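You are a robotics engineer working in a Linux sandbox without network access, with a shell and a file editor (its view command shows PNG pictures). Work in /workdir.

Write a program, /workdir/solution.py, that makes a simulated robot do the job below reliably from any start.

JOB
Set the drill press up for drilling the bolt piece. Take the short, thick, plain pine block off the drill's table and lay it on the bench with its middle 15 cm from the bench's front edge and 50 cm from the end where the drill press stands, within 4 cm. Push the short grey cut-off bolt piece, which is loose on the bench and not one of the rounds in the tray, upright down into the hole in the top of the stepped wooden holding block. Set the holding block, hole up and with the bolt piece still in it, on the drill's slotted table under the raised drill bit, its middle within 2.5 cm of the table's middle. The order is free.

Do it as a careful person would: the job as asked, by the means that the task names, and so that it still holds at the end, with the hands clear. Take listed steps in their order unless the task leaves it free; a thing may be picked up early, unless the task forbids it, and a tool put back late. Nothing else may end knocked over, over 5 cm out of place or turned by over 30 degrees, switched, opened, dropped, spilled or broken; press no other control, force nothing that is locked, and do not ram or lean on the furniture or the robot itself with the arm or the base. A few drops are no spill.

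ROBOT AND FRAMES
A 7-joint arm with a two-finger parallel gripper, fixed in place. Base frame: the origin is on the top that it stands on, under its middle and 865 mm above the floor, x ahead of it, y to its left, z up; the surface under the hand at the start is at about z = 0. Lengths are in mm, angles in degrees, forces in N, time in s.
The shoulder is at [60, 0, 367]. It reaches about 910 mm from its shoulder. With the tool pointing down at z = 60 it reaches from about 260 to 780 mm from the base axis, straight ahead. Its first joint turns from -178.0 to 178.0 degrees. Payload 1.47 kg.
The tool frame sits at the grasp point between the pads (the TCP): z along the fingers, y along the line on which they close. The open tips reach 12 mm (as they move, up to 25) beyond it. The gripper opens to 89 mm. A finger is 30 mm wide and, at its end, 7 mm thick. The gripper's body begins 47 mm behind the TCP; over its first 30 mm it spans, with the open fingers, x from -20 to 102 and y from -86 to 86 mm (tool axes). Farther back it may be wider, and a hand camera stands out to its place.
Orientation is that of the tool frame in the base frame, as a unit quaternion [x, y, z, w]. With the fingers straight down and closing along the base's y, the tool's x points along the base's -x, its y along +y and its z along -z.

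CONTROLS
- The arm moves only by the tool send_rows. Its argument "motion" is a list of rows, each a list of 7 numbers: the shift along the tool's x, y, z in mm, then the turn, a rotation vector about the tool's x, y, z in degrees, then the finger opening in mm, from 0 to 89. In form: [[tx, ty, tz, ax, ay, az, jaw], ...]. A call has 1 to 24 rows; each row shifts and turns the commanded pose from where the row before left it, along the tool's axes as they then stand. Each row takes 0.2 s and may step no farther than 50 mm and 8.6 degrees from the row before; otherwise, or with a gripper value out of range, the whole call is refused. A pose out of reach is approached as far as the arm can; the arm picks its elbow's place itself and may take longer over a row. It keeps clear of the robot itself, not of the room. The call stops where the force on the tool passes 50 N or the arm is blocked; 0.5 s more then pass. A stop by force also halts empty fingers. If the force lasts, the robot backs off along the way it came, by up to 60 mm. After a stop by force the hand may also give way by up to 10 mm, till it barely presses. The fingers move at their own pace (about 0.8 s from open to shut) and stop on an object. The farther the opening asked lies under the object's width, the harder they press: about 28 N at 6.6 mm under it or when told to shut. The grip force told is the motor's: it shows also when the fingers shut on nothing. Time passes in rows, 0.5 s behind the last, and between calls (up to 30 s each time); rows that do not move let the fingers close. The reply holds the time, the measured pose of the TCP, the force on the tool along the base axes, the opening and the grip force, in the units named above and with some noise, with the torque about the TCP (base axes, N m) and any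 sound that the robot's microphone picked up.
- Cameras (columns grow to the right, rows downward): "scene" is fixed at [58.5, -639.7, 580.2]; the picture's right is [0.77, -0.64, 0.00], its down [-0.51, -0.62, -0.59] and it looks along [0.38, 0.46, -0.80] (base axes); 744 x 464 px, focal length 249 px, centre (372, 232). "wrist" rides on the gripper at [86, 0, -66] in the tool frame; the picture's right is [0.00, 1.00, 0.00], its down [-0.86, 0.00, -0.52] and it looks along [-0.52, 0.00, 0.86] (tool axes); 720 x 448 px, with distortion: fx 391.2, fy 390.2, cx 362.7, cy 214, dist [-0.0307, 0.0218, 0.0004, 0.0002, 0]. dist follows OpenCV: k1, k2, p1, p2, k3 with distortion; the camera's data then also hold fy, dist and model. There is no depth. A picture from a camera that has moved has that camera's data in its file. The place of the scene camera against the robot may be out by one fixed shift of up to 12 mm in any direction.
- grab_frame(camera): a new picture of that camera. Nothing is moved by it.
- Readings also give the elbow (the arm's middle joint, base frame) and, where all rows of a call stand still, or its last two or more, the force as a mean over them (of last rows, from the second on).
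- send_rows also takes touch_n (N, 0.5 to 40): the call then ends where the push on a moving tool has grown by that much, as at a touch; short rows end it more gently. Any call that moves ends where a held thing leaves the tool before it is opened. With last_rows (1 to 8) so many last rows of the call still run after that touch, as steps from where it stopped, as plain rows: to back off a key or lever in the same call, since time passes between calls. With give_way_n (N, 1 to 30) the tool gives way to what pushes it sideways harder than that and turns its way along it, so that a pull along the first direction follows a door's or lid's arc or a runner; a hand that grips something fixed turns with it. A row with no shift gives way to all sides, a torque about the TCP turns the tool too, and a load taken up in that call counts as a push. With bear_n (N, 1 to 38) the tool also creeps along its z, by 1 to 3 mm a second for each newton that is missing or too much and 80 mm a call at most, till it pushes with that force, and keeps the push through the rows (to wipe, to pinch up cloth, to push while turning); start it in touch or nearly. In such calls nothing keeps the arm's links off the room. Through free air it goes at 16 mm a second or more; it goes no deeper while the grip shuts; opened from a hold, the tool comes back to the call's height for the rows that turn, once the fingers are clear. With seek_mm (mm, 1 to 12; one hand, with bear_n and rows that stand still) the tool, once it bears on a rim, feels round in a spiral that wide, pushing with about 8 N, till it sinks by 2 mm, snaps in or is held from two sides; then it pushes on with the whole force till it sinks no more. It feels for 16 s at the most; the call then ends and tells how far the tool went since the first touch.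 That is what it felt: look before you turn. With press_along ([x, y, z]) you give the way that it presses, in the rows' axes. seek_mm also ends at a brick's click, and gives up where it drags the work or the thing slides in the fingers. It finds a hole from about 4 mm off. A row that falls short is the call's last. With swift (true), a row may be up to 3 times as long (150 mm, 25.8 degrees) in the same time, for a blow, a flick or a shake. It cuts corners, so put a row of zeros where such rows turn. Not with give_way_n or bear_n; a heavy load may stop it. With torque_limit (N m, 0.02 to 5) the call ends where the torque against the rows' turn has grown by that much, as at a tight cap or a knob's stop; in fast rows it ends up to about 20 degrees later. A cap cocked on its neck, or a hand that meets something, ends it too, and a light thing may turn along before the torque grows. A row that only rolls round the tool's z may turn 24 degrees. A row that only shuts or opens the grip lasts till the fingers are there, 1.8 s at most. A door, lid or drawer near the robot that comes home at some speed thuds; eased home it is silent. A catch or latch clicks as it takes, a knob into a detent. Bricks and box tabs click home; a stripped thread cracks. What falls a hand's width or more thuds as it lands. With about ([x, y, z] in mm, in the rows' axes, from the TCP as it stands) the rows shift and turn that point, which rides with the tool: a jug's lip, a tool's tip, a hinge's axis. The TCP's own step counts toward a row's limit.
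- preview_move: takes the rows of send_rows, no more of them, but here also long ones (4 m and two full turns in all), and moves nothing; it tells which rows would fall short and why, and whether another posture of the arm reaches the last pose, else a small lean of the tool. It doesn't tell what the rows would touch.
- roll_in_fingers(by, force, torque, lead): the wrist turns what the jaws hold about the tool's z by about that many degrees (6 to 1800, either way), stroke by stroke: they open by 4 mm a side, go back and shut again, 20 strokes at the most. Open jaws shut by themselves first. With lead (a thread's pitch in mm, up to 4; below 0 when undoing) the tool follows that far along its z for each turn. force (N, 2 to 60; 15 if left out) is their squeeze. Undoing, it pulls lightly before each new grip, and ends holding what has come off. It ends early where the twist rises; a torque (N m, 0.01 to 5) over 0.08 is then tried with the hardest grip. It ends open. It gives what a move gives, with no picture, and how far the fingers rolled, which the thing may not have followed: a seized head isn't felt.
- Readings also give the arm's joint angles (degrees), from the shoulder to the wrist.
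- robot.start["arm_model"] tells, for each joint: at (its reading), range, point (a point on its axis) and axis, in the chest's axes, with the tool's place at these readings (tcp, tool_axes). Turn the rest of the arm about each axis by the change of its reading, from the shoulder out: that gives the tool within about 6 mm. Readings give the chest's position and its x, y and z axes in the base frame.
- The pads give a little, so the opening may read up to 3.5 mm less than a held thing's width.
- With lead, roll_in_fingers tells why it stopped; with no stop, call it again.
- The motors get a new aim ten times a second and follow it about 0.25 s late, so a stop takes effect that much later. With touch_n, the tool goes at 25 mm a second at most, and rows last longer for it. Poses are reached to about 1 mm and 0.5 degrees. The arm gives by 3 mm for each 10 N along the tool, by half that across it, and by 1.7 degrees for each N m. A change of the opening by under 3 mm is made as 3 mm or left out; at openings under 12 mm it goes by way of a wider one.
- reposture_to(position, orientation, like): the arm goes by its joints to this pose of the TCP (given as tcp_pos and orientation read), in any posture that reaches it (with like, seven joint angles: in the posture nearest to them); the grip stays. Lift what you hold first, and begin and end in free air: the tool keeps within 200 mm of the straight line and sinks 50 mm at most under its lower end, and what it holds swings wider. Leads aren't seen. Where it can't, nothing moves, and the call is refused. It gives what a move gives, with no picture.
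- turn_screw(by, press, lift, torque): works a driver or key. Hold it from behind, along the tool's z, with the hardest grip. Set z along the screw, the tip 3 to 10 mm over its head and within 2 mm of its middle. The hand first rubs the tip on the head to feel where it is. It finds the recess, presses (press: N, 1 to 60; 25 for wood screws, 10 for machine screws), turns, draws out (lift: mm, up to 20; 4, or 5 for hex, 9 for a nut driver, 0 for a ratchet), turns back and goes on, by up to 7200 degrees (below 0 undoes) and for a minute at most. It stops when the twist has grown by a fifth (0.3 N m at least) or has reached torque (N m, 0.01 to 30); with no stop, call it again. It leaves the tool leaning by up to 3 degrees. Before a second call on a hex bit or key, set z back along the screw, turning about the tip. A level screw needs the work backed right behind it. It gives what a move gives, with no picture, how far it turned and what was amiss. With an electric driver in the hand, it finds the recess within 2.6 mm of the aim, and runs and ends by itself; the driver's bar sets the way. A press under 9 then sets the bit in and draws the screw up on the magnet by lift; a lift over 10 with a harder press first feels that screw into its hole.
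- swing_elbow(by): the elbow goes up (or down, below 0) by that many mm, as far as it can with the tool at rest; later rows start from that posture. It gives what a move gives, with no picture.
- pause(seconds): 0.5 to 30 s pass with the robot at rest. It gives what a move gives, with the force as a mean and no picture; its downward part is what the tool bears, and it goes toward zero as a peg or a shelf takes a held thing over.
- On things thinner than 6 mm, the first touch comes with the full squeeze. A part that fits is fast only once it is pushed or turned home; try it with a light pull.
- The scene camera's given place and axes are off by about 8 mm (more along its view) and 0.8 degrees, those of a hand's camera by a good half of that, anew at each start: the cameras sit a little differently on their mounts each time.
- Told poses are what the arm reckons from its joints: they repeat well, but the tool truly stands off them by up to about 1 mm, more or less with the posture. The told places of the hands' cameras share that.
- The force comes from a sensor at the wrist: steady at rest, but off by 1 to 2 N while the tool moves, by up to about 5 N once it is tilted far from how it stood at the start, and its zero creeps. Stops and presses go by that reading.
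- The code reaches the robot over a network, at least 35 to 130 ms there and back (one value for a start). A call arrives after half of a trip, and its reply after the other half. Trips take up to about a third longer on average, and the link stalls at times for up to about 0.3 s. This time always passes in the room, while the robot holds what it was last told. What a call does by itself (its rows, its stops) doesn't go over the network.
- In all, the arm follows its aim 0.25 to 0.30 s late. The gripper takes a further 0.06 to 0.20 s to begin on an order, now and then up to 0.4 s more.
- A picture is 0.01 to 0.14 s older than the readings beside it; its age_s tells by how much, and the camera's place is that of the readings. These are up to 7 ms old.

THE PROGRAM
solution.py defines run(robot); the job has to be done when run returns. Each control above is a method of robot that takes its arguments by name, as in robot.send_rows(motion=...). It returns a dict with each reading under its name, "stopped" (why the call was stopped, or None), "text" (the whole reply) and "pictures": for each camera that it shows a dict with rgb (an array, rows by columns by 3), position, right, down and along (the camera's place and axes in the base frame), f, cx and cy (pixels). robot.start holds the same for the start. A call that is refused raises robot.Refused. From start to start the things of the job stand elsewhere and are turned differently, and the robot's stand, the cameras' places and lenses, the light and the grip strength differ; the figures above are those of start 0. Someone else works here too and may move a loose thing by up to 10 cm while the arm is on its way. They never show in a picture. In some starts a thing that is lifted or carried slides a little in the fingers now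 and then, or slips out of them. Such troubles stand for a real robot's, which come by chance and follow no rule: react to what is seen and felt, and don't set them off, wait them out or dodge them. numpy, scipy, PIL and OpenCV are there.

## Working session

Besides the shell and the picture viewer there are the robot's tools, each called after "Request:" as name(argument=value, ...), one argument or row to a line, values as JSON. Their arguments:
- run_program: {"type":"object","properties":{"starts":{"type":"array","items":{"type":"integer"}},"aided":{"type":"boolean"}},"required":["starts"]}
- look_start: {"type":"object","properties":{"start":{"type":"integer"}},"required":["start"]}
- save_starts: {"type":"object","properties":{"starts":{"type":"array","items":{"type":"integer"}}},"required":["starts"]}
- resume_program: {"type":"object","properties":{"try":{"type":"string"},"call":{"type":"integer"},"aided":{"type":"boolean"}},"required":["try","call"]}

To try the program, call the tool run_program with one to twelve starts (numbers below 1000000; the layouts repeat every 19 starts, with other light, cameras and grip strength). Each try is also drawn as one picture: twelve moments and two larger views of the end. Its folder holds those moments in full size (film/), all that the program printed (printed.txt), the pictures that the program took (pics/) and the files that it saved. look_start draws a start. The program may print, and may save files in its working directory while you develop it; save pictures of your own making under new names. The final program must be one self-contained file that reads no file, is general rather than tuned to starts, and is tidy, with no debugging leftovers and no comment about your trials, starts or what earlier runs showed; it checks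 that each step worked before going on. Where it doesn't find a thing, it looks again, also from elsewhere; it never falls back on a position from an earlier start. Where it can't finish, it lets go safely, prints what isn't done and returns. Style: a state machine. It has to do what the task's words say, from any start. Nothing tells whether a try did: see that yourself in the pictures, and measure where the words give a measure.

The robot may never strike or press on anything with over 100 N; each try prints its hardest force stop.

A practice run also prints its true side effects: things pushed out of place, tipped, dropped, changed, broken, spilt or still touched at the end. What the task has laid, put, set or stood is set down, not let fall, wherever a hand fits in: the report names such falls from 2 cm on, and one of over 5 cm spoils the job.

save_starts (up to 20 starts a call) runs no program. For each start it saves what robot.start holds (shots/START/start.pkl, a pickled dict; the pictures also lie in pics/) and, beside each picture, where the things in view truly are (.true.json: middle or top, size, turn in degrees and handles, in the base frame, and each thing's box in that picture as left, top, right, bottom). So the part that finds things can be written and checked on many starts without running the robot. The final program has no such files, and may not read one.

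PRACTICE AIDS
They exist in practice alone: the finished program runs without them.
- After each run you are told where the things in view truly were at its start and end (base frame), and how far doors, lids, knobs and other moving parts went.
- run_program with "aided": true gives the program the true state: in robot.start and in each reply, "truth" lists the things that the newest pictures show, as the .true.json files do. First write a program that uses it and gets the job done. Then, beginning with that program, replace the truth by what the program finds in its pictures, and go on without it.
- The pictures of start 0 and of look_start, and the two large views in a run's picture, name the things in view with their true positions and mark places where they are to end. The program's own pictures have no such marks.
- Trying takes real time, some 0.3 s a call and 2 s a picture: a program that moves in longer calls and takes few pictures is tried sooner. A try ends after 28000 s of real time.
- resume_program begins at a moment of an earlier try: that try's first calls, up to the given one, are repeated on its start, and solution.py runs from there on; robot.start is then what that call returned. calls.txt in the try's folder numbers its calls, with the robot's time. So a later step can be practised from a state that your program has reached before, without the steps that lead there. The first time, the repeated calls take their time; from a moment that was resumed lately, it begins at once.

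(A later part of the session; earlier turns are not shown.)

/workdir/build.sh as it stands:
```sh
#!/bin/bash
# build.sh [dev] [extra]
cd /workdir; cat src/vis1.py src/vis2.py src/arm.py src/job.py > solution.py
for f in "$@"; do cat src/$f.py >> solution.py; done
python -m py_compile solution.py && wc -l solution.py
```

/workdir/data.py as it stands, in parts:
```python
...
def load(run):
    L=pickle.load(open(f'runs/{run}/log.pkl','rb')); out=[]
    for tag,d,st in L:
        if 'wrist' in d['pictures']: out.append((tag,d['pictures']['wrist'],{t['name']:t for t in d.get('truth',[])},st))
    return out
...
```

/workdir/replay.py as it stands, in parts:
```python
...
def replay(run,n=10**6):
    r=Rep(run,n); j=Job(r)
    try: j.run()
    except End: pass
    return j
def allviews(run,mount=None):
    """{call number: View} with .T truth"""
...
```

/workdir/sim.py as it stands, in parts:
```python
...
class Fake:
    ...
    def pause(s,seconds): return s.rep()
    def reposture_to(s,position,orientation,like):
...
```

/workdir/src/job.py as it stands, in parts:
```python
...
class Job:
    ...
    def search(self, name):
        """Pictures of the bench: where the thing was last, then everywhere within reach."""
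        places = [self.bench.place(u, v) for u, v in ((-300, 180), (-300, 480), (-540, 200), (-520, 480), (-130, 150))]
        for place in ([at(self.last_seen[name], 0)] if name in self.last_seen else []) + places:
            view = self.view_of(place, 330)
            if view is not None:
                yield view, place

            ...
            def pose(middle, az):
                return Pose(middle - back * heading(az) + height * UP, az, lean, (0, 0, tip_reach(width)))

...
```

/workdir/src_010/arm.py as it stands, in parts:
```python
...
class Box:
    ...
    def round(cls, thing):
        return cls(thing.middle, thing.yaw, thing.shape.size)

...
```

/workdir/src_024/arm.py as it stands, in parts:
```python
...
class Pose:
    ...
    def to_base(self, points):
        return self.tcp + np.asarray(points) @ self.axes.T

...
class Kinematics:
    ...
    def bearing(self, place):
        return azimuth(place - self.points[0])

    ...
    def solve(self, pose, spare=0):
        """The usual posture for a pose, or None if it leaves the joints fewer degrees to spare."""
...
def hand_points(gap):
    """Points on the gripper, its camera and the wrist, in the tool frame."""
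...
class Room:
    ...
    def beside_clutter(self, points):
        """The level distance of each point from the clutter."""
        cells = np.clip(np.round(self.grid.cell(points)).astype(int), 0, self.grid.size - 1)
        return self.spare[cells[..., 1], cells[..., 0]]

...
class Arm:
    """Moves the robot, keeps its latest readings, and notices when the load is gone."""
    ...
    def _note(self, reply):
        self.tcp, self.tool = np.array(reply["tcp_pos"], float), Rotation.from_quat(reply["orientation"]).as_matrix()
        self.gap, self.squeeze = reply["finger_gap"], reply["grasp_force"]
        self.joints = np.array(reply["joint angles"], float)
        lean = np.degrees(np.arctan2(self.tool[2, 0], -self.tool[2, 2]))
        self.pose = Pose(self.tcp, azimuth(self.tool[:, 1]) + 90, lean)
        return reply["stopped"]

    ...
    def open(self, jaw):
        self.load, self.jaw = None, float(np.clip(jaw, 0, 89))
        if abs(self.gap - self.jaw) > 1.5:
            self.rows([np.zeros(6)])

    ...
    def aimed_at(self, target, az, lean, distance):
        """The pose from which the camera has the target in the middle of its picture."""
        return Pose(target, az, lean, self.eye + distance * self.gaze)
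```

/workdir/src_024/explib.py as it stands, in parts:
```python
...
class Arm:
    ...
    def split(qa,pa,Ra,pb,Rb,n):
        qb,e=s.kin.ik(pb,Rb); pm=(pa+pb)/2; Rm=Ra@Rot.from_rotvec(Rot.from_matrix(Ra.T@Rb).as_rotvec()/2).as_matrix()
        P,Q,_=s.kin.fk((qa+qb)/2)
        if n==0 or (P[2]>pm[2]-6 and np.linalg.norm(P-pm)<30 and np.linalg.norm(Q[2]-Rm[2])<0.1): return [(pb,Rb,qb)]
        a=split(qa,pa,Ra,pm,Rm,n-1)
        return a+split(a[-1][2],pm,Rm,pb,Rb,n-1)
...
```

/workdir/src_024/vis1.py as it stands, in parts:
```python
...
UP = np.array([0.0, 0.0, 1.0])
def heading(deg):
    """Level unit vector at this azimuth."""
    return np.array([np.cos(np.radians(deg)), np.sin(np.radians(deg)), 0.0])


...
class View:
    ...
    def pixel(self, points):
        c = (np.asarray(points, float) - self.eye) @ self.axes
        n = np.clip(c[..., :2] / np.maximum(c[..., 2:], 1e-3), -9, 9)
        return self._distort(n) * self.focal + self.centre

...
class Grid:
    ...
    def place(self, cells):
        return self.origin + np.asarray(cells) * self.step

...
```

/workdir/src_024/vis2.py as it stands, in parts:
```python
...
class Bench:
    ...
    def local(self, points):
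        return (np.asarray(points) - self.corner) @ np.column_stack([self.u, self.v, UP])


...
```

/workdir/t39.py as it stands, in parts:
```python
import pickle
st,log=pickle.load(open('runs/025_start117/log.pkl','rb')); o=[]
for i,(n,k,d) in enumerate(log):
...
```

```bash
cd /workdir && awk '$1>=140 && $1<=172' runs/025_start117/trace.txt | sed 's/  */ /g; s/pin \[[^]]*\] y[-0-9]* t[0-9]*//; s/cut \[[^]]*\] y[-0-9]* t[0-9]*//' | cut -c1-130; cat > t40.py <<'EOF'
from replay import *
j=replay('025_start117',152); R=j.room; b=j.bench
U,V_=np.meshgrid(np.arange(-650,-150,1.),np.arange(480,100,-1.)); P=b.place(U[...,None],V_[...,None])
im=np.dstack([np.uint8(255-120*(R.beside_clutter(P)==0))]*3).copy()
V=allviews('025_start117'); v=V[36]; px=v.pixel(P+12*UP).astype(np.float32); ph=cv2.remap(v.picture['rgb'],px,None,cv2.INTER_LINEAR)[...,::-1].copy()
pts=b.local(j.arm.pose.to_base(hand_points(j.arm.gap)))
for p in pts[pts[:,2]<50]:
    for I in(im,ph): cv2.circle(I,(int(p[0]+650),int(480-p[1])),2,(0,0,255) if p[2]<32 else (255,0,0),-1)
print(np.sort(pts[:,2])[::6][:12]); print(pts[(pts[:,2]<40)&(pts[:,0]<-360)])
cv2.imwrite('v/a.png',np.hstack([im,ph]))
EOF
python t40.py
```

```text
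140 PIC   spl [-329.3 247. 23. ] y-44 t0
141 send 1 t181 [-352.1 247.4 39.4] az-45 l57 F [0.4 0.3 1. ] g 48.5 27.7 [-29 62 -3 138 10 -76 8] 
142 send 1 t182 [-352.1 247.1 39.4] az-45 l57 F [-0.2 0.7 1.3] g 48.5 27.9 [-30 62 -3 138 10 -76 8] 
143 send 5 t183 [-353.6 247.3 85.5] az-45 l57 F [0.3 0. 0.5] g 40.9 1.7 [-29 52 -3 145 11 -73 7] 
145 send 1 t186 [-353.4 247.1 84.9] az-46 l57 F [ 0.1 -0.2 0.7] g 22.0 0.0 [-29 52 -3 144 11 -73 7] 
146 repo 0 t187 [-361.3 245.5 156. ] az-42 l44 F [0.3 0.2 0.4] g 22.0 0.1 [-30 22 -5 155 6 -41 2] 
147 repo 0 t189 [-369.7 242.3 227.5] az-39 l31 F [0.3 0.7 0.3] g 22.0 0.1 [-35 -2 -4 153 -2 -2 2] 
148 send 1 t190 [-369.6 242.4 227.5] az-39 l31 F [0.5 0.5 0.2] g 88.7 0.0 [-35 -2 -4 153 -2 -2 2] 
150 PIC   spl [-336.4 246.9 29. ] y-49 t14
151 repo 0 t193 [-372.8 345.7 227.7] az-27 l31 F [ 0.3 -0.2 0.4] g 88.7 0.1 [-28 1 1 149 -2 -1 1] 
153 PIC   spl [-336.4 246.9 29. ] y-49 t14
154 send 1 t198 [-372.9 345.4 227.6] az-27 l31 F [0.2 0.1 0.3] g 68.8 0.1 [-28 1 1 149 -1 -1 1] 
155 repo 0 t199 [-369.7 321.4 194.1] az-33 l37 F [ 0.2 -0.2 0.7] g 68.8 0.0 [-19 10 -8 153 9 -20 -2] 
156 repo 0 t200 [-366.8 297.5 159.7] az-39 l44 F [0.4 0.3 0.8] g 68.8 0.0 [-20 22 -7 154 11 -39 2] 
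157 repo 0 t202 [-360.8 249.4 92.6] az-51 l57 F [0.1 0.3 0.6] g 68.8 0.1 [-20 50 -7 146 20 -70 12] 
159 PIC   spl [-336.4 246.9 29. ] y-49 t14
160 send 1 t204 [-360.4 245.6 92.5] az-51 l57 F [0.6 0.1 0.8] g 68.8 0.1 [-20 50 -7 146 20 -70 13] 
161 send 9 {'touch_n': 8} t206 [-360.9 245.5 48.2] az-51 l57 F [0. 0.2 0.7] g 68.8 0.0 [-21 60 -7 140 19 -74 15] 
163 PIC   spl [-336.4 246.9 29. ] y-49 t14
164 send 1 t209 [-361.2 245.5 48.2] az-51 l57 F [-0.1 0.2 0.6] g 48.1 26.2 [-21 60 -7 140 19 -74 15] 
165 send 1 t210 [-361. 245.5 48.1] az-51 l57 F [0. 0.3 0.7] g 48.1 27.3 [-21 60 -7 140 19 -74 15] 
166 send 5 t212 [-361.1 245.6 93.3] az-51 l57 F [ 0.3 0. -0.9] g 48.1 27.3 [-20 50 -8 146 20 -70 13] 
167 repo 0 t213 [-210. 296.3 97.8] az-45 l57 F [ 0.3 -0.1 -1. ] g 48.1 26.5 [-19 55 -13 119 14 -47 10] 
168 repo 0 t214 [-181.8 281.8 175.2] az-45 l57 F [ 0.2 0.4 -1.2] g 48.1 26.6 [-20 43 -14 120 10 -38 8] 
169 repo 0 t215 [-161.1 296.5 199. ] az-45 l57 F [ 0.2 0.2 -0.7] g 48.1 26.6 [-16 43 -19 116 10 -32 10] 
170 send 10 t218 [-160.9 444.1 198.9] az-45 l57 F [ 0.1 -0.1 -0.6] g 48.1 26.9 [ 12 54 -34 102 36 -18 8] 
171 send 24 {'touch_n': 10} t222 [-160.6 444.3 181.5] az-45 l57 F [ 0.1 -0.1 1.7] g 48.1 26.6 [ 10 56 -32 101 36 -20 8] stopped in
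172 send 3 t223 [-161.5 444.4 184.6] az-45 l57 F [ 0.2 0.1 -0.6] g 48.1 26.9 [ 12 56 -34 101 36 -19 8] 
pick_up: the holding block slipped out of the fingers
[209.5 214.7 219.8 223.2 226.6 228.4 233.5 236.9 242.1 244.6 252.3 255. ]
[]
```

View /workdir/v/a.png

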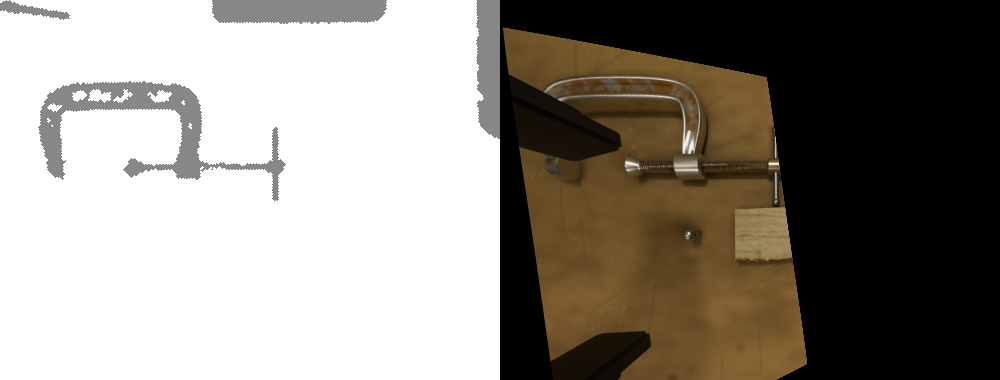

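```bash
cd /workdir && sed -n 64,112p runs/024_start117/calls.txt | awk '{printf "%s:%s:%s ", $1,$2,substr($4,1,4)}'; echo; for f in $(ls runs/024_start117/pics/*wrist.json | sed -n 12,18p); do python -c "
import json,sys; j=json.load(open('$f')); print('$f'[-14:-11],[round(x) for x in j['position']],[round(x,2) for x in j['along']])"; done; cat > solution.py <<'EOF'
def run(robot):
    print(robot.start["text"][:700])
EOF
```

```text
64:80.2:grab 65:81.5:repo 66:83.0:repo 67:84.4:repo 68:85.2:repo 69:87.3:repo 70:88.6:repo 71:89.7:repo 72:91.0:repo 73:92.2:repo 74:94.4:send 75:96.0:send 76:97.2:send 77:99.5:send 78:100.8:repo 79:102.2:send 80:103.2:paus 81:103.3:grab 82:104.8:repo 83:105.8:paus 84:105.9:grab 85:107.5:repo 86:108.6:paus 87:108.7:grab 88:110.0:repo 89:111.1:paus 90:111.1:grab 91:112.8:repo 92:114.3:repo 93:115.7:repo 94:117.0:repo 95:118.1:paus 96:118.2:grab 97:119.6:send 98:120.8:repo 99:122.2:repo 100:123.3:repo 101:124.5:repo 102:126.1:repo 103:127.1:paus 104:127.2:grab 105:128.0:send 106:130.4:send 107:131.6:send 108:132.4:send 109:134.0:send 110:135.5:repo 111:136.6:repo 112:137.6:repo 
039 [418, -268, 323] [-0.15, 0.11, -0.98]
043 [420, -270, 192] [-0.29, 0.22, -0.93]
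050 [285, -247, 185] [0.43, 0.1, -0.9]
061 [435, -282, 152] [-0.41, 0.31, -0.85]
072 [488, -346, 200] [-0.22, 0.18, -0.96]
076 [447, -334, 330] [0.0, -0.0, -1.0]
097 [459, -322, 330] [0.0, 0.0, -1.0]
```

Request:
resume_program(
  try="024_start117",
  call=67,
)

```text
start 117: the program ran to its end; ended at 84 s after 0 calls; force stops 0; side effects: bolt piece is still touched; picture: runs/026_start117/film.png
truly, at the start (base frame, mm): pine packer middle [764.0, -368.0, 151.0], turned -45.0 degrees; workbench top [184.0, 240.0, 0.0], turned -45.0 degrees; cut-off bolt piece middle [368.0, -231.0, 14.0], turned 35.0 degrees; holding block bore top [463.0, -326.0, 23.0], turned -45.0 degrees; split holding block middle [460.0, -322.0, 23.0], turned -45.0 degrees; top of the drill table top [778.0, -354.0, 135.0], turned -45.0 degrees
truly, at the end (base frame, mm): pine packer middle [764.0, -368.0, 151.0], turned -45.0 degrees; workbench top [184.0, 240.0, 0.0], turned -45.0 degrees; cut-off bolt piece middle [494.0, -234.0, 200.0], turned 52.0 degrees; holding block bore top [506.0, -409.0, 23.0], turned -47.0 degrees; split holding block middle [502.0, -405.0, 23.0], turned -47.0 degrees; top of the drill table top [778.0, -354.0, 135.0], turned -45.0 degrees; clamp screw middle [443.0, -209.0, 13.0], turned to -0.0 degrees (shut -6120.0, open 10440.0); clamp pad middle [376.0, -142.0, 12.0], slid to 0.0 (shut -34.0, open 58.0); rusty screw clamp middle [394.0, -108.0, 12.0], turned -45.0 degrees; steel round middle [578.0, -97.0, 9.0], turned 70.0 degrees; aluminium round middle [643.0, -173.0, 9.0], turned 57.0 degrees; brass round middle [625.0, -112.0, 9.0], turned 115.0 degrees; stock tray middle [629.0, -120.0, 8.0], turned -45.0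 degrees; steel round middle [608.0, -87.0, 9.0], turned 30.0 degrees; brass round middle [663.0, -117.0, 9.0], turned 37.0 degrees; aluminium round middle [681.0, -145.0, 9.0], turned 145.0 degrees
truly, parts that move: quill lock lever turns from 0 (shut) to 90 (open) degrees: 90 at the start, 90 to 90 on the way, 90 at the end; start button slides from 0 (shut) to 4 (open) mm: -0 at the start, -0 to -0 on the way, -0 at the end; speed dial turns from 0 (shut) to 220 (open) degrees: -0 at the start, -0 to -0 on the way, -0 at the end; stop button slides from 0 (shut) to 4 (open) mm: -0 at the start, -0 to -0 on the way, -0 at the end; chuck collar turns from 0 (shut) to 360 (open) degrees: -0 at the start, -0 to -0 on the way, -0 at the end; clamp screw turns from -6120 (shut) to 10440 (open) degrees: -0 at the start, -0 to -0 on the way, -0 at the end; chuck sleeve turns from -290 (shut) to 700 (open) degrees: 0 at the start, 0 to 0 on the way, 0 at the end; clamp pad slides from -34 (shut) to 58 (open) mm: 0 at the start, 0 to 0 on the way, 0 at the end
t: 84.4
tcp_pos: [487.6, -219.3, 230.6]
orientation: [0.935, -0.226, 0.266, 0.066]
force: [19.6, 27.3, 4.9]
wrist_torque: [-2.07, 1.73, -1.54]
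finger_gap: 9.1
grasp_force: 27.8
joint angles: [-42.6, -0.5, 15.2, 151.1, -0.9, -2.4, 0.8]
elbow: [104.9, -21.9, 660.0]
chest position: [0.4, 0.4, 367.1]
chest axes: [[1.0, 0.0006, -0.0004], [-0.0006, 1.0, -0.0008], [0.0004, 0.0008, 1.0]]
stops so far: 3
stopped: the arm was blocked; the commanded pose is now the measured one
```

```bash
cd /workdir && python -c "
import cv2; im=cv2.imread('runs/026_start117/film.png'); cv2.imwrite('v/a.png',im[600:])"; grep -h -c "blocked" runs/*/trace.txt | sort | uniq -c; grep -B1 "blocked" runs/*/trace.txt | sed 's/  */ /g' | cut -c1-170 | head -12; python - <<'EOF'
import glob,re,numpy as np
for f in sorted(glob.glob('/workdir/runs/*/trace.txt')):
    for l in open(f):
        m=re.search(r' repo .*F \[(.*?)\]',l)
        if m and np.linalg.norm(np.array(m.group(1).split(),float))>7: print(f[14:26],re.sub(' +',' ',l.strip())[:140])
EOF
```

```text
     55 0
```

View /workdir/v/a.png

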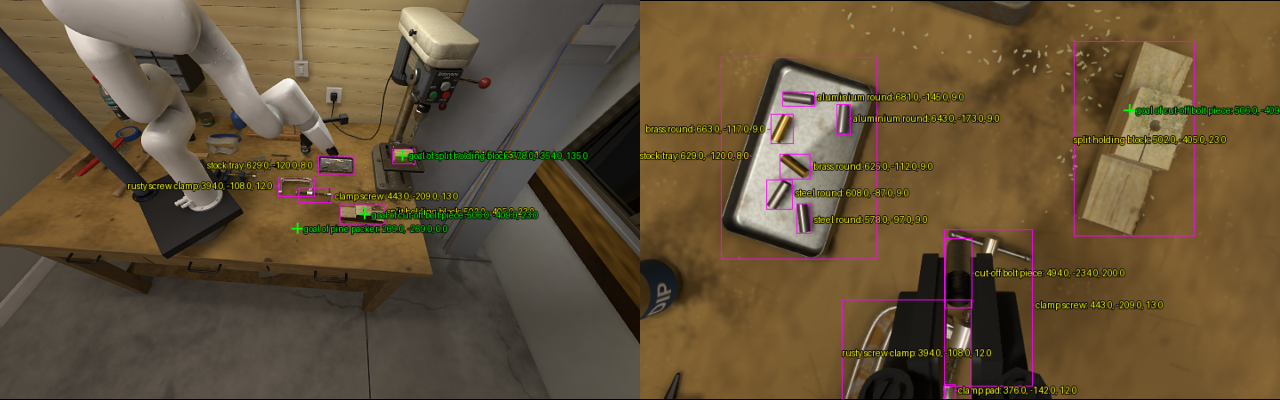

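```bash
cd /workdir; cat > src/exp6.py <<'EOF'
def run(robot):
    np.set_printoptions(precision=1, suppress=True, linewidth=200)
    a = Arm(robot); K = a.kinematics
    print('at', a.tcp, a.joints)
    def go(p, q, tag):
        try: d = robot.reposture_to(position=p.tcp.tolist(), like=q.tolist(), orientation=Rotation.from_matrix(p.axes).as_quat().tolist())
        except robot.Refused as e: print(tag, 'refused'); return
        q0 = a.joints; a._note(d)
        if d['stopped'] or np.abs(a.joints - q).max() > 15 or tag == 'first': print(tag, 'from', q0, 'want', q, 'got', a.joints, 'off', round(np.linalg.norm(a.tcp - p.tcp)), np.array(d['force']), (d['stopped'] or '')[:20])
    t = np.array([502, -405, 0.]); far = a.aimed_at(t, K.bearing(t), 31, 330); go(far, K.solve(far), 'first')
    for r in range(-24, 25, 3):
        t = np.array([460, -322, 0.]); t = t + r * heading(K.bearing(t)); p = a.aimed_at(t, K.bearing(t), 31, 330)
        go(p, K.solve(p), 'in%d' % r); print(r, a.joints[[1, 5]], end='; '); robot.pause(seconds=0.5); go(far, K.solve(far), 'out%d' % r)
EOF
./build.sh exp6
```

```text
1533 solution.py
```

Request:
resume_program(
  try="024_start117",
  call=64,
)

```text
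start 117: the program ran to its end; ended at 144 s after 52 calls; force stops 0; side effects: bolt piece is still touched; picture: runs/027_start117/film.png
truly, at the start (base frame, mm): pine packer middle [764.0, -368.0, 151.0], turned -45.0 degrees; workbench top [184.0, 240.0, 0.0], turned -45.0 degrees; cut-off bolt piece middle [368.0, -231.0, 14.0], turned 35.0 degrees; holding block bore top [463.0, -326.0, 23.0], turned -45.0 degrees; split holding block middle [460.0, -322.0, 23.0], turned -45.0 degrees; top of the drill table top [778.0, -354.0, 135.0], turned -45.0 degrees
truly, at the end (base frame, mm): pine packer middle [764.0, -368.0, 151.0], turned -45.0 degrees; workbench top [184.0, 240.0, 0.0], turned -45.0 degrees; cut-off bolt piece middle [485.0, -387.0, 196.0], turned 37.0 degrees; holding block bore top [506.0, -409.0, 23.0], turned -47.0 degrees; split holding block middle [502.0, -405.0, 23.0], turned -47.0 degrees; top of the drill table top [778.0, -354.0, 135.0], turned -45.0 degrees; clamp screw middle [443.0, -209.0, 13.0], turned to -0.0 degrees (shut -6120.0, open 10440.0); quill lock lever middle [716.0, -349.0, 407.0], turned to 90.0 degrees (shut 0.0, open 90.0); 9.5 mm drill bit middle [787.0, -360.0, 260.0], turned -45.0 degrees; start button middle [732.0, -395.0, 424.0], slid to -0.0 (shut 0.0, open 4.0); chuck sleeve middle [787.0, -360.0, 326.0], turned to 0.0 degrees (shut -290.0, open 700.0); chuck collar middle [787.0, -360.0, 350.0], turned to -0.0 degrees (shut 0.0, open 360.0); drill table middle [794.0, -333.0, 126.0], turned to 0.0 degrees (shut 0.0, open 60.0); aluminium round middle [643.0, -173.0, 9.0], turned 57.0 degrees; stop button middle [761.0, -419.0, 424.0], slid to -0.0 (shut 0.0, open 4.0);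 speed dial middle [742.0, -413.0, 454.0], turned to -0.0 degrees (shut 0.0, open 220.0)
truly, parts that move: quill lock lever turns from 0 (shut) to 90 (open) degrees: 90 at the start, 90 to 90 on the way, 90 at the end; start button slides from 0 (shut) to 4 (open) mm: -0 at the start, -0 to -0 on the way, -0 at the end; speed dial turns from 0 (shut) to 220 (open) degrees: -0 at the start, -0 to -0 on the way, -0 at the end; stop button slides from 0 (shut) to 4 (open) mm: -0 at the start, -0 to -0 on the way, -0 at the end; chuck collar turns from 0 (shut) to 360 (open) degrees: -0 at the start, -0 to -0 on the way, -0 at the end; clamp screw turns from -6120 (shut) to 10440 (open) degrees: -0 at the start, -0 to -0 on the way, -0 at the end; chuck sleeve turns from -290 (shut) to 700 (open) degrees: 0 at the start, 0 to 0 on the way, 0 at the end; clamp pad slides from -34 (shut) to 58 (open) mm: 0 at the start, 0 to 0 on the way, 0 at the end
at [ 417.8 -307.6  227.6] [-43.8  -1.5   2.8 152.4  -1.5  -2.1   1.1]
first from [-43.8  -1.5   2.8 152.4  -1.5  -2.1   1.1] want [-42.   12.3  -0.4 133.9  -0.1   2.8   0.2] got [-43.9  12.2   0.9 133.9   0.1   3.   -0.2] off 5 [-1.5 -1.8  0.7] 
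-24 [-5.2 -2.2]; -21 [-4.7 -2.3]; -18 [-4.2 -2.4]; -15 [-3.7 -1.6]; -12 [-3.3 -1.9]; -9 [-2.8 -1.9]; -6 [-2.3 -1.7]; -3 [-1.7 -1.5]; 0 [-1.2 -1.7]; 3 [-0.7 -1.4]; 6 [-0.2 -1.2]; 9 [ 0.1 -1.4]; 12 [ 0.7 -1.4]; 15 [ 1.4 -0.9]; 18 [ 1.8 -1.1]; 21 [ 2.2 -0.9]; 24 [ 2.8 -0.5];
```

```bash
cd /workdir; diff -r src src_024 && echo same; cat build.sh; wc -l src/*.py
```

```text
Only in src: exp6.py
#!/bin/bash
# build.sh [dev] [extra]
cd /workdir; cat src/vis1.py src/vis2.py src/arm.py src/job.py > solution.py
for f in "$@"; do cat src/$f.py >> solution.py; done
python -m py_compile solution.py && wc -l solution.py
  317 src/arm.py
   54 src/dev.py
   28 src/exp1.py
   47 src/exp2.py
   51 src/exp3.py
   11 src/exp4.py
   24 src/exp5.py
   13 src/exp6.py
   76 src/explib.py
   17 src/fault.py
   18 src/fault2.py
   22 src/fault3.py
   18 src/fault4.py
  712 src/job.py
    4 src/preset.py
  187 src/vis1.py
  304 src/vis2.py
 1903 total
```

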